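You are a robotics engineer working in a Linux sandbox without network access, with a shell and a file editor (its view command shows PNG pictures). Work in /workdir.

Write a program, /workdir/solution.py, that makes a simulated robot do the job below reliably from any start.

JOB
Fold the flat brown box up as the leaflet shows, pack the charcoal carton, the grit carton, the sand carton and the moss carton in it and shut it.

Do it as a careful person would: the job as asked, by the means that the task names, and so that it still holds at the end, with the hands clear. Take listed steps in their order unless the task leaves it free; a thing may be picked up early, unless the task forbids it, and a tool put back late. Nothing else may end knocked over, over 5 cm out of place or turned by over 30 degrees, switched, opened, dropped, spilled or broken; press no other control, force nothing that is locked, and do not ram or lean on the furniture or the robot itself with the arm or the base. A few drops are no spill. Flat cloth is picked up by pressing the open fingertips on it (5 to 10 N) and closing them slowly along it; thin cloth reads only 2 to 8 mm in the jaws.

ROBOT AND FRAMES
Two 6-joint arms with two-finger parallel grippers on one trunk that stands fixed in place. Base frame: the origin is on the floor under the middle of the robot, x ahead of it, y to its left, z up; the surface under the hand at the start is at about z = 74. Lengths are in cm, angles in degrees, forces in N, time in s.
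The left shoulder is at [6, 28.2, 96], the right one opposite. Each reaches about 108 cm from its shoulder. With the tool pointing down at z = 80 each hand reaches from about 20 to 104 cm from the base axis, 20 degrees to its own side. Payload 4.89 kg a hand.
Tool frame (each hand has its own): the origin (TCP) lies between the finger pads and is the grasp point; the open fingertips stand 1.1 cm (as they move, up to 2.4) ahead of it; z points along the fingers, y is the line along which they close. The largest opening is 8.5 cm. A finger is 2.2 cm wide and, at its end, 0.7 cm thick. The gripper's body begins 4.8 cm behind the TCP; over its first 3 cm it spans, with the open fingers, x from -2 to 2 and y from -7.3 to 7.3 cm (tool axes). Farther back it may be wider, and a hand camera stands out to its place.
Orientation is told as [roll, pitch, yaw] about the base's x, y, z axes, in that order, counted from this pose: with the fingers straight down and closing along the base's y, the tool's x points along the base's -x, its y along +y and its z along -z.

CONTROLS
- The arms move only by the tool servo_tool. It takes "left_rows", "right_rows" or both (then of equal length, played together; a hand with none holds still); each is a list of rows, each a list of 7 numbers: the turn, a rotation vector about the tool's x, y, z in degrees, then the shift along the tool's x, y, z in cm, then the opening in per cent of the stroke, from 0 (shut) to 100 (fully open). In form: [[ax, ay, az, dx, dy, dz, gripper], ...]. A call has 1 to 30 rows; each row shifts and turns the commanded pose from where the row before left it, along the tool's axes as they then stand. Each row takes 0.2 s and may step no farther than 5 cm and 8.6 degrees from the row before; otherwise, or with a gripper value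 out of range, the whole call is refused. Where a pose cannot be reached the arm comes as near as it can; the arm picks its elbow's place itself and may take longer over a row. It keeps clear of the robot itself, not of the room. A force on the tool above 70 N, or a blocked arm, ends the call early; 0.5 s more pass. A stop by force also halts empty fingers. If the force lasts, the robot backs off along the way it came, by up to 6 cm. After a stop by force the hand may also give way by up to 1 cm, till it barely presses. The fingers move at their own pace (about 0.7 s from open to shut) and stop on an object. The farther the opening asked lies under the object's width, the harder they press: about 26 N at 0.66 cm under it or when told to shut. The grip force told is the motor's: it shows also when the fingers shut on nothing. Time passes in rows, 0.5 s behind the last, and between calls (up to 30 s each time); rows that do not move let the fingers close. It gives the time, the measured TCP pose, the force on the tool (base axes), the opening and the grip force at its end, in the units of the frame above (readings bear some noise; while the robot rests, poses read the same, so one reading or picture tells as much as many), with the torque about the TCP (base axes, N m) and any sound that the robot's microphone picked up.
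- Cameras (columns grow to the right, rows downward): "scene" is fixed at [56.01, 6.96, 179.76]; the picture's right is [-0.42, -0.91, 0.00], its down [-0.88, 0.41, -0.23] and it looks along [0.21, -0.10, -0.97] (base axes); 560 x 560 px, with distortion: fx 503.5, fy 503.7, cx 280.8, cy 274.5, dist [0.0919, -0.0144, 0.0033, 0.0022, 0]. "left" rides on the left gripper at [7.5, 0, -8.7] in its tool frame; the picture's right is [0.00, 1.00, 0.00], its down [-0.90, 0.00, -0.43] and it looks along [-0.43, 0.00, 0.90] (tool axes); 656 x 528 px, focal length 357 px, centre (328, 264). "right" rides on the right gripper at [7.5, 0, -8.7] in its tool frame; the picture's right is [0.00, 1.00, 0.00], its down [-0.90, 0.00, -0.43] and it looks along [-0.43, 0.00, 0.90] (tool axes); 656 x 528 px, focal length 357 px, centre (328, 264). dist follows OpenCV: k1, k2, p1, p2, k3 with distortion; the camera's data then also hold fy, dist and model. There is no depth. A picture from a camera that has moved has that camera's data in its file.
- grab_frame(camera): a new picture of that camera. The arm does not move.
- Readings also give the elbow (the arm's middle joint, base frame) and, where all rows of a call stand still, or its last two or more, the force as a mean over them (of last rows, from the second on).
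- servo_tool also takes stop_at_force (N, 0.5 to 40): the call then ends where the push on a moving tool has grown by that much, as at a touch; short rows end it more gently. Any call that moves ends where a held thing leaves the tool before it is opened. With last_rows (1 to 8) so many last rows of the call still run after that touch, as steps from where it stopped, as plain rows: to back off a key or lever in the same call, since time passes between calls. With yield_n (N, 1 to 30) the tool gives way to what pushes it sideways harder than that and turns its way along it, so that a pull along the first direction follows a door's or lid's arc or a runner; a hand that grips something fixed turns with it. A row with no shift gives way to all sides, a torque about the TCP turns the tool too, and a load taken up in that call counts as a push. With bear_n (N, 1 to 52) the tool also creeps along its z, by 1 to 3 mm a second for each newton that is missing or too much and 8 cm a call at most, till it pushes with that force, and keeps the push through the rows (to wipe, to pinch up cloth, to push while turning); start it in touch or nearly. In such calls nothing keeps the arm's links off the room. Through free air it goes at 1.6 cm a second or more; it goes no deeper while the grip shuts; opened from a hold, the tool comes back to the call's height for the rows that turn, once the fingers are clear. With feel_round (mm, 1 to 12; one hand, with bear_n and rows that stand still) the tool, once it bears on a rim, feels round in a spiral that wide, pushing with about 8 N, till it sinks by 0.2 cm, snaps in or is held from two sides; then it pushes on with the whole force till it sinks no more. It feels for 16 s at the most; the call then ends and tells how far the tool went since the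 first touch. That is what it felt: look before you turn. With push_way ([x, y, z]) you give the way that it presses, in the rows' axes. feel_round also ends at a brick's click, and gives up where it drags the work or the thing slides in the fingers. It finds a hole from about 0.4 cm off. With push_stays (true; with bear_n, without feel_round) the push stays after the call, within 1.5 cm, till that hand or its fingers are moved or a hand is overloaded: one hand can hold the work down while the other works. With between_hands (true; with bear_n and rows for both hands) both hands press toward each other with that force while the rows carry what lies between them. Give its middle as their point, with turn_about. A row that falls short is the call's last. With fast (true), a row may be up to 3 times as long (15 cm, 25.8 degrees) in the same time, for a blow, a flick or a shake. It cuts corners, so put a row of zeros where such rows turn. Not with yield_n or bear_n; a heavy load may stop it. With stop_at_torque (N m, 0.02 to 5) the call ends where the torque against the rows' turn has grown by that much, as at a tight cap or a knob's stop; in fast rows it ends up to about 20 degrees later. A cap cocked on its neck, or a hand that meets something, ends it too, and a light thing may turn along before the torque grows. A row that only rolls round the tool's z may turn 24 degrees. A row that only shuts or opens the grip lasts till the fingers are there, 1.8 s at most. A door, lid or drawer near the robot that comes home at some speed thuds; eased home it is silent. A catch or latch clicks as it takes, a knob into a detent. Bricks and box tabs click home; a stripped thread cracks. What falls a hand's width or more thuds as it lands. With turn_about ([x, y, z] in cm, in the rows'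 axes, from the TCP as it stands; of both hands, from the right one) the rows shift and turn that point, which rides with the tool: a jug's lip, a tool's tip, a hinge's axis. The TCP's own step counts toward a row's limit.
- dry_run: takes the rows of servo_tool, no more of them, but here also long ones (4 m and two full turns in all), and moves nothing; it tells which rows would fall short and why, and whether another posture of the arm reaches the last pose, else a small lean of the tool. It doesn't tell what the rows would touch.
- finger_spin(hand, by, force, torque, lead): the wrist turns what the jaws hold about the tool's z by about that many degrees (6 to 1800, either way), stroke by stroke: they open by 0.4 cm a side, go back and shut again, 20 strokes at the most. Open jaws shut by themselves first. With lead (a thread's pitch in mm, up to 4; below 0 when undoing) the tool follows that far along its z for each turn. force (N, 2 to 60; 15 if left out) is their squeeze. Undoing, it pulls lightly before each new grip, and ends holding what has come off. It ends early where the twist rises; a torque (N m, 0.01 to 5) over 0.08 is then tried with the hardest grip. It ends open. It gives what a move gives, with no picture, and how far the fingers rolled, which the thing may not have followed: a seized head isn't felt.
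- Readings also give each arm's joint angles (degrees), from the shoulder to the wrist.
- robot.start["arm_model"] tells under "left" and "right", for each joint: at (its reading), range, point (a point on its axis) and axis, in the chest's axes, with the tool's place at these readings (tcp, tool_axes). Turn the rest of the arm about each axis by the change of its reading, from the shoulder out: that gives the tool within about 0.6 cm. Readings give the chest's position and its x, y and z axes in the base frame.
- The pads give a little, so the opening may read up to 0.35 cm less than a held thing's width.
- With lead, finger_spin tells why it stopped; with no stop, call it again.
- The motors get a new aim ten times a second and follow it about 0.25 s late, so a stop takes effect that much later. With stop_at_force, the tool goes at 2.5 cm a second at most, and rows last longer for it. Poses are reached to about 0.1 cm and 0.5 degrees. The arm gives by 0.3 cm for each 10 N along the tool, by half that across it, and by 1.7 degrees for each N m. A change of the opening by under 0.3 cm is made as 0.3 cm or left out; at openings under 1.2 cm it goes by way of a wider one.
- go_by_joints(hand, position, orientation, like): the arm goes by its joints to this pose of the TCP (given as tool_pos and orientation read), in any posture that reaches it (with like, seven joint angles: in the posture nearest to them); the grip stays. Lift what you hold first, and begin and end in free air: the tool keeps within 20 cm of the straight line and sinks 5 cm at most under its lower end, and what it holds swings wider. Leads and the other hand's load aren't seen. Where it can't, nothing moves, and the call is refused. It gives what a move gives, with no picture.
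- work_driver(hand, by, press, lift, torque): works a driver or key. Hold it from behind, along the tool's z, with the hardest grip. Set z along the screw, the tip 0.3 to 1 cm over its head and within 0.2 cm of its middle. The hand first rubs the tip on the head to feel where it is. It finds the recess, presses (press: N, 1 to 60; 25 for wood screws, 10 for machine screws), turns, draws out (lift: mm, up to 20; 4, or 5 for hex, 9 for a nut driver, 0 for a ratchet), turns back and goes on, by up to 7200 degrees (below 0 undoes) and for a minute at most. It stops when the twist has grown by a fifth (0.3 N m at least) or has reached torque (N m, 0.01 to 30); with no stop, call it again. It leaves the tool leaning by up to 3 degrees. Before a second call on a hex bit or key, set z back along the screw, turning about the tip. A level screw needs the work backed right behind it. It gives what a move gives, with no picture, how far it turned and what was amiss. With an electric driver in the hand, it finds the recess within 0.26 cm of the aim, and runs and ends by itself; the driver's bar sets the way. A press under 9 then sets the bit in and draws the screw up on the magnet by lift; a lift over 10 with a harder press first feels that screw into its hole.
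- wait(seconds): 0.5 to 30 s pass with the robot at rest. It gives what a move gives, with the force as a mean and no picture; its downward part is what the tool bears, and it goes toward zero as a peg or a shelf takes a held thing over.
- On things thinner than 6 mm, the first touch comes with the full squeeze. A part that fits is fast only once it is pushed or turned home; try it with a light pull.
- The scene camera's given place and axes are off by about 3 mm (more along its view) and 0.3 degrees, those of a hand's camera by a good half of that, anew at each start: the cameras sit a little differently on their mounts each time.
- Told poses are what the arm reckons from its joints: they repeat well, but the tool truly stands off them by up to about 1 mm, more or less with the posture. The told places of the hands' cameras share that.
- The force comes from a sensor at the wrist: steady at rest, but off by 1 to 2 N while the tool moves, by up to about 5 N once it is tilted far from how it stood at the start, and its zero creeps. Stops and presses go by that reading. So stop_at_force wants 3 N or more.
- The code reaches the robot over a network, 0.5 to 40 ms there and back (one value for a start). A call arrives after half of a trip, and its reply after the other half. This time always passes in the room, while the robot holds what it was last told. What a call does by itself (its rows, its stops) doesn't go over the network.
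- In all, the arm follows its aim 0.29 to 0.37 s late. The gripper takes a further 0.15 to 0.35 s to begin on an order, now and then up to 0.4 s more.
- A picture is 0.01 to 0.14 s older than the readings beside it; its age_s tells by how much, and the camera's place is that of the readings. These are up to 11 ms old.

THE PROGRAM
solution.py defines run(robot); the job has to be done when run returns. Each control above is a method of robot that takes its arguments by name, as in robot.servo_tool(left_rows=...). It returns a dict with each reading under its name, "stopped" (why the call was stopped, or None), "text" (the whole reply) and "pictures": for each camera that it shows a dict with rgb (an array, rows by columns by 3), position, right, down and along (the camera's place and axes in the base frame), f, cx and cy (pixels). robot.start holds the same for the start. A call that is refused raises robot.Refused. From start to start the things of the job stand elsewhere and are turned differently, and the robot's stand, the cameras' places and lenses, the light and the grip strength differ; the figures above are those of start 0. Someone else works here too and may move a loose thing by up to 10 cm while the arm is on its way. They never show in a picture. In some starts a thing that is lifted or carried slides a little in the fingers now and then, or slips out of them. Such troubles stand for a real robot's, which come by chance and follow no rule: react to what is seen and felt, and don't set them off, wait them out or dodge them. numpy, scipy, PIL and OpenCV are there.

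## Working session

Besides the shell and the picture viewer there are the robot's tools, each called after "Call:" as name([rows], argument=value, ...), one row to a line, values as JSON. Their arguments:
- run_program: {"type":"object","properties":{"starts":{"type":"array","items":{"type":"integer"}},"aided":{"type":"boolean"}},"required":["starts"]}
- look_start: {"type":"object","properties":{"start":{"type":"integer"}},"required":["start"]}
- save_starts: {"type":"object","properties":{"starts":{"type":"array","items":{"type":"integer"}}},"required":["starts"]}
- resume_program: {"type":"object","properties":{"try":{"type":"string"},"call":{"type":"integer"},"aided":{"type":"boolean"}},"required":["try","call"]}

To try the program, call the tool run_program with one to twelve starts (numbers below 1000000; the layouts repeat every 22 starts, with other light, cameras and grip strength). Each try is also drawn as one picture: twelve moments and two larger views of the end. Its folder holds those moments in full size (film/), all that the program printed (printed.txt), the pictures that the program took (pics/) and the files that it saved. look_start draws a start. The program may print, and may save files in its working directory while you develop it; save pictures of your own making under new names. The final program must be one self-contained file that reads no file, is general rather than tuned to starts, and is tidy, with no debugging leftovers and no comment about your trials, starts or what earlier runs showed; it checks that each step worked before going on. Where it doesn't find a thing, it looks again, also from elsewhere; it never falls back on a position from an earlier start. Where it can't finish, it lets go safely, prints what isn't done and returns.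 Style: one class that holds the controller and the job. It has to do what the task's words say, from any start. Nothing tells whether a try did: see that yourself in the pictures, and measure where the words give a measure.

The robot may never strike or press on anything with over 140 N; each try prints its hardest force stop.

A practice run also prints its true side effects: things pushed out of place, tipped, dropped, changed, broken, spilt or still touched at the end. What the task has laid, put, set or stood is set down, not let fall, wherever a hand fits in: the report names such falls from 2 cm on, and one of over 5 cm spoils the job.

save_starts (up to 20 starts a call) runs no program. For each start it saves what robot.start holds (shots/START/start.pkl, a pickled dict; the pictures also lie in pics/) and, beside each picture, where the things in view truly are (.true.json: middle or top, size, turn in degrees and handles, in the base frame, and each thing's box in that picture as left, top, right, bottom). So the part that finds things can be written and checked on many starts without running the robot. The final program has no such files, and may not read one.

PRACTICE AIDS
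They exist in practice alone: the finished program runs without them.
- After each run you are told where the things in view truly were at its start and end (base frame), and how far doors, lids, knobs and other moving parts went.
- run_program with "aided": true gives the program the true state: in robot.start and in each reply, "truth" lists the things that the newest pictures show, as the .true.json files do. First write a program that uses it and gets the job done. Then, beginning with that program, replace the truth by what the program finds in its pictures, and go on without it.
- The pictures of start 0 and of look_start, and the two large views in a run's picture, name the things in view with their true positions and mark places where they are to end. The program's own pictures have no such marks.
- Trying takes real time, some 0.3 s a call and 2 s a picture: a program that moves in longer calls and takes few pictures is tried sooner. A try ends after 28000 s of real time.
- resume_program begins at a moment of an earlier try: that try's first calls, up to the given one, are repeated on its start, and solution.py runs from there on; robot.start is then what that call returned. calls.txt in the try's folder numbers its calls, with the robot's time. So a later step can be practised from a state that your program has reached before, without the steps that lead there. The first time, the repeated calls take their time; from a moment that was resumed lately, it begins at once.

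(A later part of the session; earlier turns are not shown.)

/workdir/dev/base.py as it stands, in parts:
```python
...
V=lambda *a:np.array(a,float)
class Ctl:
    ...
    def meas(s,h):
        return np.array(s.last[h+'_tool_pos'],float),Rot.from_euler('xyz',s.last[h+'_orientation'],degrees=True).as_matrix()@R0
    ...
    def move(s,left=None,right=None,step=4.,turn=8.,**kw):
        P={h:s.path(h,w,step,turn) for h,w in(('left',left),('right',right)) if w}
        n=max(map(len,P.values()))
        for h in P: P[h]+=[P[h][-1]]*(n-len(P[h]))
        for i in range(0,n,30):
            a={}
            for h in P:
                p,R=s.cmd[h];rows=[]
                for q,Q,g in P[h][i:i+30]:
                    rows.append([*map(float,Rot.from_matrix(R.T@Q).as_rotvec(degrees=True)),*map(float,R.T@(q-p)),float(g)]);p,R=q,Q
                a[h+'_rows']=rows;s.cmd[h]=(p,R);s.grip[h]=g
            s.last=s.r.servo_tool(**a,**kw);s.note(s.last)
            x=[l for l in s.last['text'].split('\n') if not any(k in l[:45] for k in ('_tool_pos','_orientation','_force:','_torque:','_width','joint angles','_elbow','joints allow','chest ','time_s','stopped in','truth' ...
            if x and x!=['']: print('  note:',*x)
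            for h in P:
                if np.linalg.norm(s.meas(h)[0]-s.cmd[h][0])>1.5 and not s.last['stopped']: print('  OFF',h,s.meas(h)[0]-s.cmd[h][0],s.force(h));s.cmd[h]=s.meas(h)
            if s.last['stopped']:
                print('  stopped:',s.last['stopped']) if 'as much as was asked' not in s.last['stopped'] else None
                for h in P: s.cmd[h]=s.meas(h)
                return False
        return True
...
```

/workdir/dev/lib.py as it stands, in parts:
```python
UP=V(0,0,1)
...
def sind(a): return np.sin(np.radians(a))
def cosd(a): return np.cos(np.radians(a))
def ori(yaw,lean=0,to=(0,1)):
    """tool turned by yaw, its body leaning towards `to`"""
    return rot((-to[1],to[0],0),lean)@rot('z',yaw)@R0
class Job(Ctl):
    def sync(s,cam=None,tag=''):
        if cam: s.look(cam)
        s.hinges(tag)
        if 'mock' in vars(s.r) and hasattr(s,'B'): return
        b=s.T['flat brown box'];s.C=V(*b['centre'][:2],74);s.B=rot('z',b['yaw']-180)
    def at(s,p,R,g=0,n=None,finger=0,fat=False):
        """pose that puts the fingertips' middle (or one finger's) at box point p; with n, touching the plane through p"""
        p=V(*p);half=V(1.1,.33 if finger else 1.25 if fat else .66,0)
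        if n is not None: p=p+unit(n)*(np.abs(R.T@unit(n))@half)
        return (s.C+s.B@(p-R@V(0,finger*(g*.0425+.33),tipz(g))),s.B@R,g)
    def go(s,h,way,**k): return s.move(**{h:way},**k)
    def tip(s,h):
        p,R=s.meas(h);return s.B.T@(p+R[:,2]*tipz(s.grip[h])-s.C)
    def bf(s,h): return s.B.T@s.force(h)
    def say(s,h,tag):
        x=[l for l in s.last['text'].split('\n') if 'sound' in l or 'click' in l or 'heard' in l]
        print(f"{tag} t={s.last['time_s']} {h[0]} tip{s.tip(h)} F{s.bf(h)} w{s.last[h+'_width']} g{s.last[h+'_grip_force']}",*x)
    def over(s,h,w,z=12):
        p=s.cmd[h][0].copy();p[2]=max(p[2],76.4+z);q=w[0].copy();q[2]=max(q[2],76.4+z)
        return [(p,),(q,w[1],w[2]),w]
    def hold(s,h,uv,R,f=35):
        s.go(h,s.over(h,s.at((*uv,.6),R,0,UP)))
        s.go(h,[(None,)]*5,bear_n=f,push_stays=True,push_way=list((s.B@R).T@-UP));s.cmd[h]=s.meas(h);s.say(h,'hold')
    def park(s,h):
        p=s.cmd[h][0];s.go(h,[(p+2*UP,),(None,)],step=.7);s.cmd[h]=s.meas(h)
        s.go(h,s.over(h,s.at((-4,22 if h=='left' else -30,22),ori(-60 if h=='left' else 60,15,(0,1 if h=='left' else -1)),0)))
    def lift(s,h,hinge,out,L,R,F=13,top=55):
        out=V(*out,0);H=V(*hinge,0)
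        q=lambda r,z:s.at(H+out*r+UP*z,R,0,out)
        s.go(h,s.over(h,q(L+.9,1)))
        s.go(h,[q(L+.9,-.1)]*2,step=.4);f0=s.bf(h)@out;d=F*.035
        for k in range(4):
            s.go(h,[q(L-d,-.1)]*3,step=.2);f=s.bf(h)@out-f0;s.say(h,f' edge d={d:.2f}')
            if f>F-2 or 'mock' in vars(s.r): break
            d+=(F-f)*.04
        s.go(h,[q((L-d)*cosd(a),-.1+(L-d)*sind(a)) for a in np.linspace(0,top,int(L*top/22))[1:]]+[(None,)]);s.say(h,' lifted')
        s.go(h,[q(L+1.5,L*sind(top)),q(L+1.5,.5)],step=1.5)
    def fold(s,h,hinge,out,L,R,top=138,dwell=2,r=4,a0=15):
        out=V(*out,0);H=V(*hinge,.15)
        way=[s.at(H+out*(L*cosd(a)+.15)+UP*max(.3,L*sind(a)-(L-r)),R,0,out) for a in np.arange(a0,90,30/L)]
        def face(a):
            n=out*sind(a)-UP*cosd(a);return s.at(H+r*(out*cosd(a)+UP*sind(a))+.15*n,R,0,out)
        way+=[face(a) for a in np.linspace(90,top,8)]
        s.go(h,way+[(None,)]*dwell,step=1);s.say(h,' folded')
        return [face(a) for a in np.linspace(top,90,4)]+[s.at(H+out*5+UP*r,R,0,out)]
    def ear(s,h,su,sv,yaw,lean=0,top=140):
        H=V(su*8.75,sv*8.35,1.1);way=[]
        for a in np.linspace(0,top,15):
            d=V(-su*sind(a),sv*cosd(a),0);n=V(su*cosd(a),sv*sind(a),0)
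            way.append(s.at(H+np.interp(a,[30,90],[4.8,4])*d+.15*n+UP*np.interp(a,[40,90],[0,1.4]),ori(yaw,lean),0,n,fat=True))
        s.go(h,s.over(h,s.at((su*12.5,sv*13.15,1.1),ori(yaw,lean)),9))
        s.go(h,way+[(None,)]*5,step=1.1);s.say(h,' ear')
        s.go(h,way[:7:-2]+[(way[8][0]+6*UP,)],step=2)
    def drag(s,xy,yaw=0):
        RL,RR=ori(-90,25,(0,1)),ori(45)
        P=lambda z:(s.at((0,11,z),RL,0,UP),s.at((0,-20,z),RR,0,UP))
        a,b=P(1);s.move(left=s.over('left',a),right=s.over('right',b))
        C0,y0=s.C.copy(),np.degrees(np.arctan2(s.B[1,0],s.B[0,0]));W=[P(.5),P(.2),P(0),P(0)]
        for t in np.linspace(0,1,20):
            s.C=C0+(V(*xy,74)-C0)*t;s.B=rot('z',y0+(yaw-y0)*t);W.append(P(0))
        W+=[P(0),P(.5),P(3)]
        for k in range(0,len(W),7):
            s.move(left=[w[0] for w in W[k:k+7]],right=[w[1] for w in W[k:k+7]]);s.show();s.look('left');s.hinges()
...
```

View /workdir/dev/a.png

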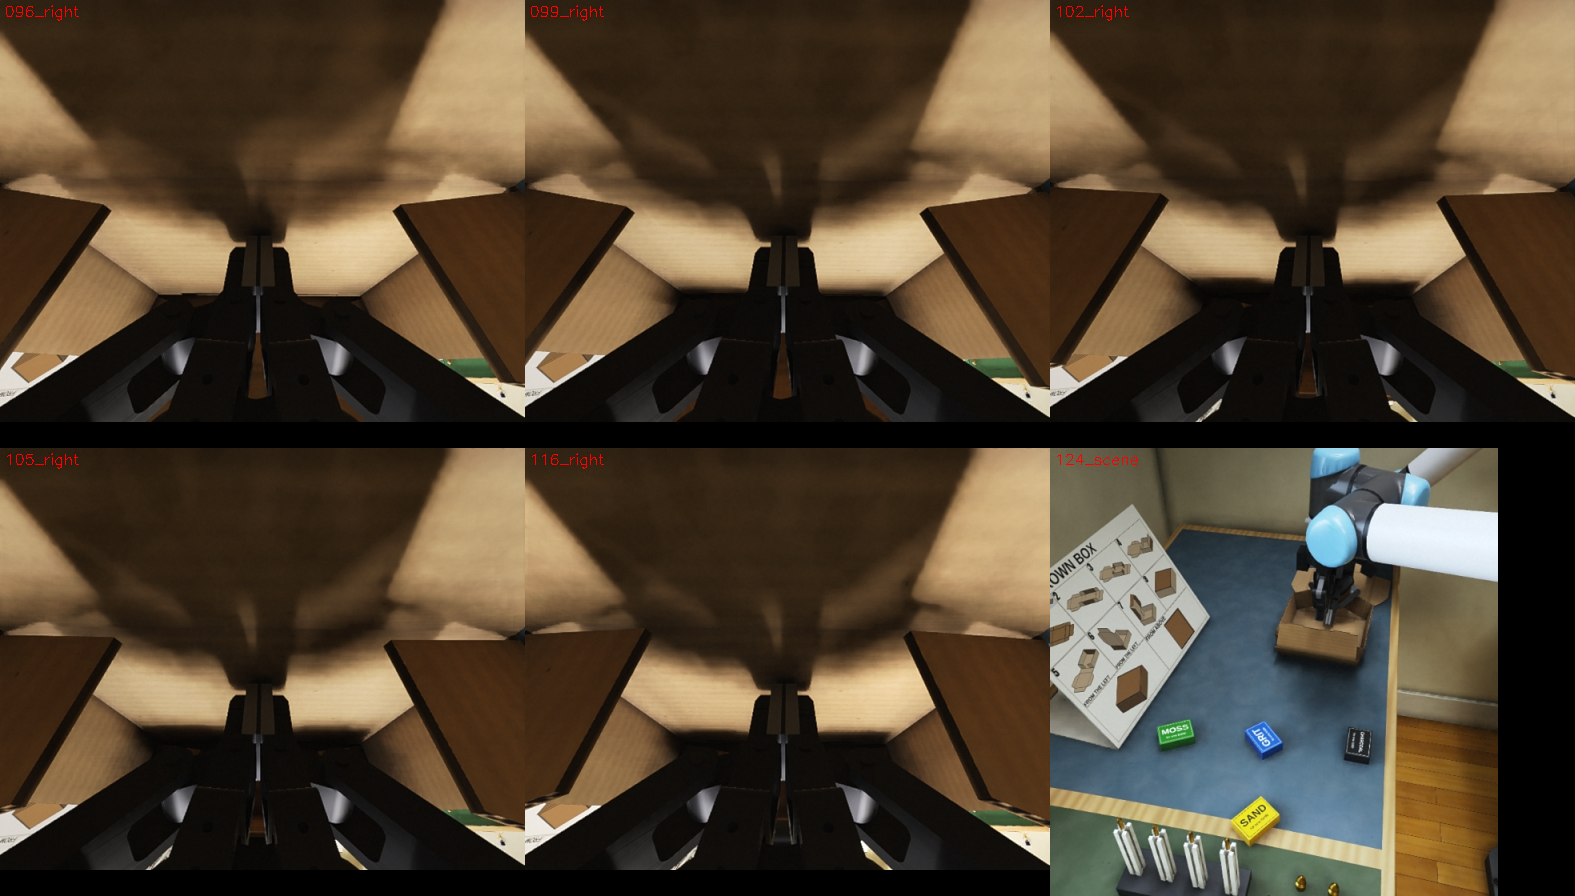

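```bash
cd /workdir/dev && python3 - <<'E'
s=open('base.py').read()
s=s.replace("'stops so far')","'stops so far','mean force','still pressing')")
open('base.py','w').write(s)
s=open('lib.py').read()
s=s.replace("s.go(h,[(p+2*UP,),(None,)],step=.7);s.cmd[h]=s.meas(h)","s.go(h,[(p+1*UP,),(p+2*UP,),(p+5*UP,)]);s.cmd[h]=s.meas(h)")
s=s.replace("for a in np.linspace(0,top,15):","for a in np.linspace(-55,top,18):")
s=s.replace("s.go(h,s.over(h,s.at((su*12.5,sv*13.15,1.1),ori(yaw,lean)),9))","s.go(h,s.over(h,way[0],8))").replace("ori(yaw,lean),0,n,fat","ori(yaw,lean,(0,sv)),0,n,fat").replace("way[:7:-2]+[(way[8][0]+6*UP,)]","way[:10:-2]+[(way[11][0]+6*UP,)]")
s=s.replace("W=[P(.5),P(.2),P(0),P(0)]","W=[P(.5),P(.1),P(-.3),P(-.6)]").replace("W.append(P(0))","W.append(P(-.6))").replace("W+=[P(0),P(.5),P(3)]","W+=[P(-.6),P(.5),P(3)]").replace("len(W),7)","len(W),14)").replace("k+7","k+14")
s=s.replace("np.linspace(90,top,8)","np.linspace(90,top,10)")
open('lib.py','w').write(s)
E
cat > e3.py <<'E'
def run(robot):
    c=Job(robot);c.sync()
    c.drag((72,-14));c.sync(None,'dragged')
    HL=ori(-90,38,(0,1));HR=ori(90,35,(0,-1))
    c.hold('left',(0,2),HL)
    for su in (-1,1):
        c.lift('right',(su*8.65,-1),(su,0),5.3,ori(90),top=48)
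        back=c.fold('right',(su*8.65,-1),(su,0),5.3,ori(90),top=178,dwell=30);c.sync('left','held')
        c.go('right',back,step=2);c.sync('left','free')
    for su in (1,-1):
        c.ear('right',su,-1,0);c.sync('left','free')
    c.park('left')
    c.hold('right',(0,-3.5),HR)
    for su in (1,-1):
        c.ear('left',su,1,0,20);c.sync('right','free')
    c.lift('left',(0,8.65),(0,1),11.05,ori(0),F=10,top=40);c.sync('right')
    c.fold('left',(0,8.65),(0,1),11.05,ori(0),top=90,r=9.5,a0=8);c.sync('right')
E
cat base.py lib.py e3.py > ../solution.py; python3 mock.py 17
```

```text
calls 44 t 137.00000000000003
```

Call:
run_program(starts=[17], aided=true)

```text
start 17: the program ran to its end; ended at 152 s after 59 calls; force stops 0; side effects: kit box is still touched; picture: runs/013_start17/film.png
truly, at the start (base frame, cm): flat brown box middle [80.2, -7.4, 74.2], turned 174.0 degrees; charcoal carton middle [66.6, 17.3, 75.0], turned 89.0 degrees; flat brown box inside top [80.2, -7.6, 74.3], turned 174.0 degrees; grit carton middle [83.5, 19.6, 75.0], turned -45.0 degrees; sand carton middle [81.2, 35.5, 75.0], turned -126.0 degrees; moss carton middle [99.5, 21.7, 75.0], turned -151.0 degrees; corner post middle [81.8, 46.5, 81.9], turned -90.0 degrees; finial middle [68.2, 43.4, 75.4], turned -90.0 degrees; flat brown box right back ear middle [67.8, -17.5, 74.2], turned to -0.0 degrees (shut 90.0, open 0.0); finial middle [72.8, 43.4, 75.4], turned -90.0 degrees; corner post middle [86.4, 46.5, 81.9], turned -90.0 degrees; finial middle [68.2, 48.0, 75.4], turned -90.0 degrees; finial middle [72.8, 48.0, 75.4], turned -90.0 degrees; flat brown box right side middle [68.9, -6.3, 74.2], turned to -0.0 degrees (shut 90.0, open 0.0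); flat brown box right lid wing middle [67.8, -28.8, 74.1], turned to -0.0 degrees (shut 90.0, open 0.0); corner post middle [91.0, 46.5, 81.9], turned -90.0 degrees
truly, at the end (base frame, cm): flat brown box middle [74.1, -13.0, 74.1], turned 179.0 degrees; charcoal carton middle [66.6, 17.3, 75.0], turned 89.0 degrees; flat brown box inside top [74.1, -13.2, 74.3], turned 179.0 degrees; grit carton middle [83.5, 19.6, 75.0], turned -45.0 degrees; sand carton middle [81.2, 35.5, 75.0], turned -126.0 degrees; moss carton middle [99.5, 21.7, 75.0], turned -151.0 degrees; flat brown box back wall middle [73.9, -24.3, 74.1], turned to 0.2 degrees (shut 90.0, open 0.0); flat brown box left back ear middle [79.9, -22.3, 77.0], turned to 73.1 degrees (shut 90.0, open 0.0); flat brown box left side middle [82.9, -13.2, 76.8], turned to 86.2 degrees (shut 90.0, open 0.0); flat brown box left front ear middle [80.4, -3.8, 77.0], turned to 70.1 degrees (shut 90.0, open 0.0); flat brown box front wall middle [74.3, -1.7, 74.2], turned to 0.8 degrees (shut 90.0, open 0.0); flat brown box right side middle [62.8, -12.8, 74.2], turned to 1.2 degrees (shut 90.0, open 0.0); flat brown box wall top middle [74.4, 1.3, 74.2], turned to -0.8 degrees (shut 90.0, open 0.0); flat brown box right back ear middle [62.6, -24.0, 74.2], turned to 0.1 degrees (shut 90.0, open 0.0); flat brown box inner wall middle [74.5, 4.3, 74.2], turned to -0.8 degrees (shut 90.0, open 0.0); flat brown box right front ear middle [63.0, -1.5, 74.2], turned to 0.0 degrees (shut 90.0, open 0.0)
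truly, parts that move: flat brown box right back ear turns from 90 (shut) to 0 (open) degrees: -0 at the start, -0 to 0.1 on the way, 0.1 at the end; flat brown box right side turns from 90 (shut) to 0 (open) degrees: -0 at the start, -0 to 1.3 on the way, 1.2 at the end; flat brown box right lid wing turns from 90 (shut) to 0 (open) degrees: -0 at the start, -0 to 0.4 on the way, 0.4 at the end; flat brown box front wall turns from 90 (shut) to 0 (open) degrees: 0 at the start, 0 to 0.8 on the way, 0.8 at the end; flat brown box lid turns from 90 (shut) to 0 (open) degrees: 0.1 at the start, -0.1 to 0.1 on the way, -0.1 at the end; flat brown box wall top turns from 90 (shut) to 0 (open) degrees: -0 at the start, -0.8 to 0.7 on the way, -0.8 at the end; flat brown box inner wall turns from 90 (shut) to 0 (open) degrees: 0 at the start, -0.8 to 0 on the way, -0.8 at the end; flat brown box back wall turns from 90 (shut) to 0 (open) degrees: -0.1 at the start, -0.1 to 0.2 on the way, 0.2 at the end
```

```bash
cd /workdir; cat $(ls -d runs/* | tail -1)/log.txt
```

```text
 box [80.2, -7.4, 74.2] 174.0 0 
 t=7.6 | l p[77.32  1.7  76.88] e[0.34 0.24 0.86] r0.6 F[ 4.5  4.1 13.3] w0.0 | r p[ 75.37 -30.34  76.65] e[0.16 0.16 0.87] r0.7 F[ 3.6  3.8 14.6] w0.0
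 box [77.4, -9.9, 74.2] 176.0 0 
 t=10.9 | l p[72.   -1.97 79.63] e[0.   0.02 0.01] r0.2 F[ 0.1 -0.5  0.1] w0.0 | r p[ 71.93 -34.01  79.44] e[-0.07 -0.01  0.06] r0.2 F[ 0.  -0.9 -0.7] w0.0
 box [73.8, -12.9, 74.2] 179.0 0 
dragged box [73.8, -12.9, 74.2] 179.0 0 
hold t=14.9 l tip[0.04 2.01 0.9 ] F[-9.53  1.73 34.7 ] w0.0 g11.0
 edge d=0.46 t=23.1 r tip[-14.6   -1.    -0.08] F[-11.37  -1.8    4.5 ] w0.0 g15.0
 edge d=0.54 t=24.3 r tip[-14.59  -1.    -0.08] F[-12.26  -2.21   4.7 ] w0.0 g14.4
 lifted t=27.2 r tip[-12.53  -0.99   3.48] F[ 0.02 -0.9   0.5 ] w0.0 g15.2
 folded t=41.5 r tip[-5.31 -1.01  0.49] F[-0.49 -0.71  0.6 ] w0.0 g15.7
held box [73.9, -12.9, 74.1] 179.0 0 RS=1
free box [73.9, -13.0, 74.1] 179.0 0 RS=1
 edge d=0.46 t=51.4 r tip[14.5  -0.98  0.12] F[ 9.1  -0.14  0.1 ] w0.0 g15.4
 edge d=0.61 t=52.7 r tip[14.44 -0.97  0.12] F[13.1   0.33 -0.1 ] w0.0 g15.0
 lifted t=55.6 r tip[12.85 -0.99  3.77] F[ 9.81 -0.33  3.5 ] w0.0 g15.3
 folded t=69.8 r tip[ 5.48 -1.    1.47] F[-1.06 -2.42 18.7 ] w0.0 g15.3
held box [73.9, -13.0, 74.1] 179.0 0 LBE=-76 LFE=-76 LS=160 RS=1
free box [74.0, -13.0, 74.1] 179.0 0 LBE=-42 LFE=-42 LS=94 RS=1
 ear t=82.1 r tip[ 4.81 -6.47  2.58] F[-0.88 -1.42  0.1 ] w0.0 g15.5
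free box [74.0, -13.0, 74.1] 179.0 0 LBE=73 LFE=-42 LS=87 RS=1
 ear t=92.3 r tip[-4.75 -6.43  2.55] F[ 0.11 -0.8   0.5 ] w0.0 g14.7
free box [74.0, -13.0, 74.1] 179.0 0 LBE=73 LFE=-42 LS=87 RS=1
  OFF left [-0.04 -0.06 -1.91] [-0.1 -0.7 -0.1]
hold t=105.1 r tip[-0.03 -3.47  0.83] F[-8.3   0.16 33.5 ] w0.0 g10.9
 ear t=114.8 l tip[4.85 6.42 2.49] F[-0.21  0.3   0.  ] w0.0 g15.7
free box [74.0, -12.9, 74.1] 179.0 0 LBE=73 LFE=70 LS=86 RS=1
 ear t=125.0 l tip[-4.84  6.38  2.54] F[ 0.51 -0.39  0.2 ] w0.0 g15.9
free box [74.0, -12.9, 74.1] 179.0 0 LBE=73 LFE=70 LS=86 RS=1
 edge d=0.35 t=133.4 l tip[-0.08 20.23 -0.01] F[-1.11  6.48  0.5 ] w0.0 g16.2
 edge d=0.50 t=134.7 l tip[-0.04 20.19 -0.01] F[-1.25  8.68  0.5 ] w0.0 g15.6
 lifted t=139.3 l tip[-0.05 17.32  6.8 ] F[0.2 0.2 0. ] w0.0 g16.2
 box [74.1, -13.0, 74.1] 179.0 0 LBE=73 LFE=70 LS=86 RS=1
 folded t=151.8 l tip[-0.04  9.42  9.71] F[0.4  0.21 0.2 ] w0.0 g15.6
 box [74.1, -13.0, 74.1] 179.0 0 LBE=73 LFE=70 LS=86 RS=1
```

```bash
cd /workdir/dev && python3 - <<'E'
s=open('lib.py').read()
a=s.index("    def lift(");b=s.index("    def fold(")
s=s[:a]+'''    def lift(s,h,hinge,out,L,R,F=18,top=45):
        out=V(*out,0);H=V(*hinge,0)
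        q=lambda r,z:s.at(H+out*r+UP*z,R,0,out)
        for attempt in range(3):
            s.go(h,(s.over(h,q(L+.9,1),8) if attempt==0 else [])+[q(L+.9,.3),q(L+.9,-.1),q(L+.9,-.1)]);f0=s.bf(h)@out;d=F*.04;z=-.15
            for k in range(4):
                s.go(h,[q(L-d,z)]*2,step=.3);f=s.bf(h)@out-f0;s.say(h,f' edge d={d:.2f} z={z:.2f}');e=s.tip(h)[2]
                if f>F-2 and e<.06 or 'mock' in vars(s.r): break
                d+=max(0,F-f)*.045;z-=max(0,e)
            s.go(h,[q((L-d)*cosd(a),z+(L-d)*sind(a)) for a in np.linspace(0,top,int(L*top/25))[1:]]);s.say(h,' lifted');f=s.bf(h)@out-f0
            s.go(h,[q(L+1.5,L*sind(top)),q(L+1.5,.5)],step=2)
            if f>2 or 'mock' in vars(s.r): return
        raise Exception('lift')
'''+s[b:]
s=s.replace("top=140):","top=152):")
s=s.replace("s.go(h,[(p+1*UP,),(p+2*UP,),(p+5*UP,)]);s.cmd[h]=s.meas(h)","s.cmd[h]=(p-1.8*UP,s.cmd[h][1]);s.go(h,[(p-1*UP,),(p,),(p+3*UP,)]);s.cmd[h]=s.meas(h)")
open('lib.py','w').write(s)
s=open('e3.py').read()
s=s.replace("(72,-14)","(70,-14)").replace("top=178","top=183").replace("F=10,top=40","F=14,top=40")
open('e3.py','w').write(s)
E
cat base.py lib.py e3.py > ../solution.py; python3 mock.py 17
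```

```text
call 10 ['right'] gap 1.9 err 0.0 elbow 98 low 999 w5 1.00 run:149 fold:121 go:86 
call 11 ['right'] gap 1.9 err 0.0 elbow 98 low 999 w5 1.00 run:149 fold:121 go:86 
call 12 ['right'] gap 1.9 err 0.0 elbow 98 low 999 w5 1.00 run:150 go:86 
call 17 ['right'] gap 1.9 err 0.0 elbow 54 low 999 w5 1.00 run:149 fold:121 go:86 
call 18 ['right'] gap 1.9 err 0.0 elbow 78 low 999 w5 1.00 run:149 fold:121 go:86 
call 19 ['right'] gap 1.9 err 0.0 elbow 56 low 999 w5 1.00 run:150 go:86 
calls 41 t 130.30000000000004
```

Call:
run_program(starts=[17,8], aided=true)

```text
start 17: the program ran to its end; ended at 155 s after 62 calls; force stops 0; side effects: kit box is still touched; kit box inner is still touched; picture: runs/014_start17/film.png
truly, at the start (base frame, cm): flat brown box middle [80.2, -7.4, 74.2], turned 174.0 degrees; charcoal carton middle [66.6, 17.3, 75.0], turned 89.0 degrees; flat brown box inside top [80.2, -7.6, 74.3], turned 174.0 degrees; grit carton middle [83.5, 19.6, 75.0], turned -45.0 degrees; sand carton middle [81.2, 35.5, 75.0], turned -126.0 degrees; moss carton middle [99.5, 21.7, 75.0], turned -151.0 degrees; corner post middle [81.8, 46.5, 81.9], turned -90.0 degrees; finial middle [68.2, 43.4, 75.4], turned -90.0 degrees; flat brown box right back ear middle [67.8, -17.5, 74.2], turned to -0.0 degrees (shut 90.0, open 0.0); finial middle [72.8, 43.4, 75.4], turned -90.0 degrees; corner post middle [86.4, 46.5, 81.9], turned -90.0 degrees; finial middle [68.2, 48.0, 75.4], turned -90.0 degrees; finial middle [72.8, 48.0, 75.4], turned -90.0 degrees; flat brown box right side middle [68.9, -6.3, 74.2], turned to -0.0 degrees (shut 90.0, open 0.0); flat brown box right lid wing middle [67.8, -28.8, 74.1], turned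 to -0.0 degrees (shut 90.0, open 0.0); corner post middle [91.0, 46.5, 81.9], turned -90.0 degrees
truly, at the end (base frame, cm): flat brown box middle [72.6, -13.1, 74.1], turned 179.0 degrees; charcoal carton middle [66.6, 17.3, 75.0], turned 89.0 degrees; flat brown box inside top [72.6, -13.3, 74.3], turned 179.0 degrees; grit carton middle [83.5, 19.6, 75.0], turned -45.0 degrees; sand carton middle [81.2, 35.5, 75.0], turned -126.0 degrees; moss carton middle [99.5, 21.7, 75.0], turned -151.0 degrees; flat brown box inner wall middle [72.7, -4.3, 82.5], turned to 8.7 degrees (shut 90.0, open 0.0); flat brown box wall top middle [72.7, -3.4, 79.7], turned to 22.8 degrees (shut 90.0, open 0.0); flat brown box back wall middle [72.4, -24.4, 74.2], turned to 0.3 degrees (shut 90.0, open 0.0); flat brown box left back ear middle [78.5, -22.1, 77.1], turned to 78.4 degrees (shut 90.0, open 0.0); flat brown box right back ear middle [66.4, -21.9, 77.1], turned to 78.6 degrees (shut 90.0, open 0.0); flat brown box front wall middle [72.7, -3.9, 76.8], turned to 77.4 degrees (shut 90.0, open 0.0); flat brown box left side middle [81.5, -13.2, 76.8], turned to 84.4 degrees (shut 90.0, open 0.0); flat brown box right side middle [63.6, -13.0, 76.8], turned to 83.6 degrees (shut 90.0, open 0.0); flat brown box left front ear middle [78.7, -4.8, 77.1], turned to 87.7 degrees (shut 90.0, open 0.0); flat brown box right front ear middle [66.7, -4.6, 77.1], turned to 87.5 degrees (shut 90.0, open 0.0)
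truly, parts that move: flat brown box right back ear turns from 90 (shut) to 0 (open) degrees: -0 at the start, -78.8 to 147.4 on the way, 78.6 at the end; flat brown box right side turns from 90 (shut) to 0 (open) degrees: -0 at the start, -0 to 161.3 on the way, 83.6 at the end; flat brown box right lid wing turns from 90 (shut) to 0 (open) degrees: -0 at the start, -0 to 0.4 on the way, 0.4 at the end; flat brown box front wall turns from 90 (shut) to 0 (open) degrees: 0 at the start, 0 to 77.4 on the way, 77.4 at the end; flat brown box lid turns from 90 (shut) to 0 (open) degrees: 0.1 at the start, -0.2 to 0.1 on the way, -0.2 at the end; flat brown box wall top turns from 90 (shut) to 0 (open) degrees: -0 at the start, -0 to 24.7 on the way, 22.8 at the end; flat brown box inner wall turns from 90 (shut) to 0 (open) degrees: 0 at the start, -1.6 to 12.2 on the way, 8.7 at the end; flat brown box back wall turns from 90 (shut) to 0 (open) degrees: -0.1 at the start, -0.1 to 0.3 on the way, 0.3 at the end

start 8: the program ran to its end; ended at 143 s after 55 calls; force stops 0; side effects: kit box is still touched; kit box inner is still touched; picture: runs/014_start8/film.png
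truly, at the start (base frame, cm): flat brown box middle [75.6, -1.2, 74.1], turned -162.0 degrees; charcoal carton middle [71.0, 27.0, 75.0], turned 168.0 degrees; flat brown box inside top [75.7, -1.4, 74.3], turned -162.0 degrees; grit carton middle [85.0, 31.0, 75.0], turned -104.0 degrees; sand carton middle [101.7, 23.0, 75.0], turned -171.0 degrees; moss carton middle [91.0, 17.3, 75.0], turned 6.0 degrees; flat brown box right back ear middle [68.4, -15.5, 74.1], turned to 0.0 degrees (shut 90.0, open 0.0); flat brown box right lid wing middle [72.9, -25.8, 74.1], turned to 0.0 degrees (shut 90.0, open 0.0); flat brown box right side middle [64.9, -4.8, 74.1], turned to -0.0 degrees (shut 90.0, open 0.0); flat brown box back wall middle [79.2, -12.0, 74.1], turned to -0.0 degrees (shut 90.0, open 0.0); flat brown box lid middle [82.5, -22.3, 74.1], turned to 0.0 degrees (shut 90.0, open 0.0); finial middle [68.2, 43.4, 75.4], turned -90.0 degrees; corner post middle [81.8, 46.5, 81.9], turned -90.0 degrees; finial middle [68.2, 48.0, 75.4], turned -90.0 degrees; finial middle [72.8, 43.4, 75.4], turned -90.0 degrees; finial middle [72.8, 48.0, 75.4], turned -90.0 degrees
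truly, at the end (base frame, cm): flat brown box middle [72.2, -12.2, 74.1], turned -174.0 degrees; charcoal carton middle [71.0, 27.0, 75.0], turned 168.0 degrees; flat brown box inside top [72.2, -12.3, 74.3], turned -174.0 degrees; grit carton middle [85.0, 31.0, 75.0], turned -104.0 degrees; sand carton middle [101.7, 23.0, 75.0], turned -171.0 degrees; moss carton middle [91.0, 17.3, 75.0], turned 6.0 degrees; flat brown box inner wall middle [71.3, -3.1, 82.3], turned to 9.4 degrees (shut 90.0, open 0.0); flat brown box wall top middle [71.2, -2.1, 79.6], turned to 29.6 degrees (shut 90.0, open 0.0); flat brown box back wall middle [73.3, -23.4, 74.1], turned to 0.2 degrees (shut 90.0, open 0.0); flat brown box left back ear middle [79.1, -20.4, 77.1], turned to 78.3 degrees (shut 90.0, open 0.0); flat brown box right back ear middle [67.0, -21.6, 77.1], turned to 78.9 degrees (shut 90.0, open 0.0); flat brown box front wall middle [71.3, -2.8, 76.7], turned to 72.7 degrees (shut 90.0, open 0.0); flat brown box left side middle [81.1, -11.3, 76.8], turned to 83.8 degrees (shut 90.0, open 0.0); flat brown box right side middle [63.3, -13.0, 76.8], turned to 83.7 degrees (shut 90.0, open 0.0); flat brown box right front ear middle [65.4, -4.3, 77.1], turned to 86.7 degrees (shut 90.0, open 0.0); flat brown box left front ear middle [77.4, -3.1, 77.1], turned to 86.7 degrees (shut 90.0, open 0.0)
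truly, parts that move: flat brown box right back ear turns from 90 (shut) to 0 (open) degrees: 0 at the start, -78.9 to 147.6 on the way, 78.9 at the end; flat brown box right lid wing turns from 90 (shut) to 0 (open) degrees: 0 at the start, 0 to 0.4 on the way, 0.4 at the end; flat brown box right side turns from 90 (shut) to 0 (open) degrees: -0 at the start, -0 to 161.4 on the way, 83.7 at the end; flat brown box back wall turns from 90 (shut) to 0 (open) degrees: -0 at the start, -0.2 to 0.2 on the way, 0.2 at the end; flat brown box lid turns from 90 (shut) to 0 (open) degrees: 0 at the start, -0.2 to 0.1 on the way, -0.2 at the end; flat brown box front wall turns from 90 (shut) to 0 (open) degrees: -0 at the start, -0 to 72.7 on the way, 72.7 at the end; flat brown box wall top turns from 90 (shut) to 0 (open) degrees: -0 at the start, -0 to 33.7 on the way, 29.6 at the end; flat brown box inner wall turns from 90 (shut) to 0 (open) degrees: -0 at the start, -0.2 to 13.6 on the way, 9.4 at the end
```

```bash
cd /workdir; for d in $(ls -d runs/* | tail -2); do echo $d; cat $d/log.txt; done
```

```text
runs/014_start17
 box [80.2, -7.4, 74.2] 174.0 0 
 t=7.6 | l p[76.32  1.7  76.88] e[0.29 0.24 0.86] r0.6 F[ 5.6  4.4 12.7] w0.0 | r p[ 74.46 -30.4   76.65] e[0.19 0.1  0.87] r0.7 F[ 3.6  2.5 14.4] w0.0
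 box [76.6, -9.9, 74.2] 177.0 0 
 t=10.9 | l p[69.97 -1.99 79.65] e[-0.03  0.    0.03] r0.2 F[ 0.1 -0.4  0.1] w0.0 | r p[ 69.95 -34.03  79.45] e[-0.05 -0.03  0.07] r0.3 F[-0.1 -0.6 -0.4] w0.0
 box [72.2, -13.0, 74.2] 179.0 0 
dragged box [72.2, -13.0, 74.2] 179.0 0 
hold t=14.9 l tip[0.08 2.02 0.9 ] F[-9.65  2.73 34.8 ] w0.0 g11.0
 edge d=0.72 z=-0.15 t=21.4 r tip[-14.33  -1.06  -0.09] F[-11.58  -1.     3.5 ] w0.0 g16.0
 edge d=1.01 z=-0.15 t=22.4 r tip[-14.18  -1.09  -0.08] F[-14.87  -1.66   5.4 ] w0.0 g15.3
 edge d=1.15 z=-0.15 t=23.5 r tip[-14.13  -1.07  -0.1 ] F[-16.54  -3.69   6.3 ] w0.0 g14.9
 lifted t=26.0 r tip[-12.78  -1.1    3.13] F[-19.62  -4.54   9.1 ] w0.0 g15.5
 folded t=40.1 r tip[-5.16 -1.    1.3 ] F[-4.65 -3.08 27.1 ] w0.0 g15.0
held box [72.6, -13.0, 74.1] 180.0 0 RBE=-79 RFE=-79 RS=161
free box [72.6, -13.0, 74.1] 180.0 0 RBE=-44 RFE=-44 RS=95
 edge d=0.72 z=-0.15 t=48.3 r tip[14.34 -1.04  0.01] F[13.  -0.8  0.1] w0.0 g15.5
 edge d=0.98 z=-0.16 t=49.4 r tip[14.14 -1.13  0.03] F[17.3 -1.5  0.7] w0.0 g15.0
 lifted t=51.9 r tip[12.71 -1.15  3.58] F[13.5 -2.5  6. ] w0.0 g15.7
 folded t=65.9 r tip[ 5.34 -0.95  1.37] F[-2.9 -1.7 24.9] w0.0 g15.2
held box [72.4, -13.0, 74.1] 179.0 0 LBE=-78 LFE=-78 LS=161 RBE=-44 RFE=-44 RS=95
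free box [72.4, -13.0, 74.1] 179.0 0 LBE=-43 LFE=-44 LS=94 RBE=-44 RFE=-44 RS=95
 ear t=78.4 r tip[ 5.31 -5.66  2.52] F[-0.59 -0.61  0.1 ] w0.0 g15.8
free box [72.4, -13.0, 74.1] 179.0 0 LBE=78 LFE=-43 LS=86 RBE=-44 RFE=-44 RS=95
 ear t=88.9 r tip[-5.4  -5.7   2.59] F[ 1.03 -1.68  0.1 ] w0.0 g15.4
free box [72.4, -13.0, 74.1] 179.0 0 LBE=78 LFE=-43 LS=86 RBE=79 RFE=-44 RS=86
hold t=100.5 r tip[-0.01 -3.59  0.84] F[-8.49 -0.75 34.6 ] w0.0 g11.2
 ear t=110.6 l tip[5.49 5.53 2.62] F[-0.4  -0.11  0.5 ] w0.0 g15.7
free box [72.4, -13.0, 74.1] 179.0 0 LBE=78 LFE=81 LS=85 RBE=79 RFE=-44 RS=86
 ear t=121.0 l tip[-5.29  5.52  2.6 ] F[1.2  0.12 0.4 ] w0.0 g15.5
free box [72.4, -13.0, 74.1] 179.0 0 LBE=78 LFE=81 LS=85 RBE=79 RFE=78 RS=87
 edge d=0.56 z=-0.15 t=127.5 l tip[ 0.12 20.26 -0.03] F[-0.6  11.49  2.  ] w0.0 g15.7
 edge d=0.66 z=-0.15 t=128.6 l tip[ 0.14 20.22 -0.03] F[-0.64 13.49  2.3 ] w0.0 g16.0
 lifted t=132.5 l tip[ 0.07 17.18  6.68] F[ 0.29  0.61 -0.3 ] w0.0 g16.0
 edge d=0.56 z=-0.15 t=137.7 l tip[ 0.11 20.21 -0.04] F[-0.4  11.19  1.6 ] w0.0 g15.5
 edge d=0.70 z=-0.15 t=138.8 l tip[ 0.13 20.17 -0.04] F[-1.35 14.28  2.2 ] w0.0 g16.4
 lifted t=142.7 l tip[ 0.16 17.32  6.65] F[2.34 3.34 0.3 ] w0.0 g15.9
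 box [72.5, -13.1, 74.1] 179.0 0 FW=5 LBE=78 LFE=81 LS=85 RBE=79 RFE=78 RS=87 WT=4
 folded t=155.0 l tip[0.07 9.39 9.83] F[0.57 1.61 1.2 ] w0.0 g16.5
 box [72.6, -13.1, 74.1] 179.0 0 FW=77 IW=9 LBE=78 LFE=88 LS=84 RBE=79 RFE=88 RS=84 WT=23
runs/014_start8
 box [75.6, -1.2, 74.1] -162.0 0 
 t=7.0 | l p[71.21  4.96 76.87] e[0.24 0.38 0.85] r0.6 F[ 0.   7.  15.6] w0.0 | r p[ 76.51 -26.74  76.67] e[0.27 0.25 0.89] r0.6 F[ 5.4  4.4 14.5] w0.0
 box [74.0, -5.9, 74.2] -167.0 0 
 t=10.3 | l p[70.02 -1.97 79.56] e[ 0.02  0.02 -0.06] r0.3 F[-0.5  0.7  0.1] w0.0 | r p[ 69.97 -33.96  79.32] e[-0.03  0.04 -0.06] r0.1 F[-1.   0.4 -0.6] w0.0
 box [71.9, -12.0, 74.2] -174.0 0 WT=1
dragged box [71.9, -12.0, 74.2] -174.0 0 WT=1
hold t=14.3 l tip[0.05 2.04 0.94] F[-8.85  3.85 34.  ] w0.0 g31.3
 edge d=0.72 z=-0.15 t=20.8 r tip[-14.32  -1.04  -0.19] F[-13.19  -3.04   3.4 ] w0.0 g34.2
 edge d=0.92 z=-0.15 t=21.9 r tip[-14.22  -1.07  -0.19] F[-15.97  -2.75   4.6 ] w0.0 g33.5
 lifted t=24.3 r tip[-12.76  -1.07   3.19] F[-16.1   -3.94   6.8 ] w0.0 g33.4
 folded t=38.2 r tip[-5.2  -0.98  1.35] F[-6.76 -0.19 28.  ] w0.0 g33.5
held box [72.2, -12.0, 74.1] -174.0 0 RBE=-79 RFE=-79 RS=161
free box [72.2, -12.0, 74.1] -174.0 0 RBE=-44 RFE=-44 RS=95
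 edge d=0.72 z=-0.15 t=46.5 r tip[14.35 -1.05  0.02] F[14.16 -0.18 -0.9 ] w0.0 g33.2
 edge d=0.90 z=-0.17 t=47.6 r tip[14.3  -1.08  0.05] F[16.64  0.46  1.1 ] w0.0 g33.8
 lifted t=50.0 r tip[12.78 -1.09  3.58] F[13.52 -1.52  7.6 ] w0.0 g34.2
 folded t=63.9 r tip[ 5.46 -0.93  1.36] F[-1.53 -1.15 24.2 ] w0.0 g33.8
held box [72.0, -12.0, 74.1] -175.0 0 LBE=-78 LFE=-78 LS=161 RBE=-44 RFE=-44 RS=95
free box [72.0, -12.1, 74.1] -175.0 0 LBE=-44 LFE=-44 LS=94 RBE=-44 RFE=-44 RS=95
 ear t=76.4 r tip[ 5.34 -5.6   2.51] F[-0.2  -1.19  0.  ] w0.0 g33.7
free box [72.1, -12.1, 74.1] -175.0 0 LBE=78 LFE=-44 LS=87 RBE=-44 RFE=-44 RS=95
 ear t=86.9 r tip[-5.38 -5.65  2.54] F[ 0.5  -0.04 -0.5 ] w0.0 g34.2
free box [72.1, -12.1, 74.1] -175.0 0 LBE=78 LFE=-44 LS=87 RBE=79 RFE=-44 RS=86
hold t=99.4 r tip[ 0.   -3.58  0.87] F[-12.55  -0.01  35.9 ] w0.0 g32.1
 ear t=109.3 l tip[5.41 5.57 2.56] F[-1.14  0.7   0.  ] w0.0 g33.3
free box [72.1, -12.0, 74.1] -174.0 0 LBE=78 LFE=79 LS=86 RBE=79 RFE=-44 RS=86
 ear t=120.0 l tip[-5.34  5.59  2.52] F[-0.52  0.76 -0.5 ] w0.0 g34.0
free box [72.1, -12.1, 74.1] -174.0 0 LBE=78 LFE=79 LS=86 RBE=79 RFE=79 RS=87
 edge d=0.56 z=-0.15 t=126.5 l tip[-0.01 20.31  0.03] F[-0.9  12.46  5.9 ] w0.0 g33.5
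 lifted t=130.3 l tip[-0.03 17.57  6.54] F[-1.24  4.45  1.3 ] w0.0 g33.5
 box [72.2, -12.1, 74.1] -174.0 0 FW=6 LBE=78 LFE=79 LS=86 RBE=79 RFE=79 RS=87
 folded t=142.6 l tip[-0.02  9.49  9.72] F[-0.27  1.24  1.5 ] w0.0 g33.5
 box [72.2, -12.2, 74.1] -174.0 0 FW=73 IW=9 LBE=78 LFE=87 LS=84 RBE=79 RFE=87 RS=84 WT=30
```

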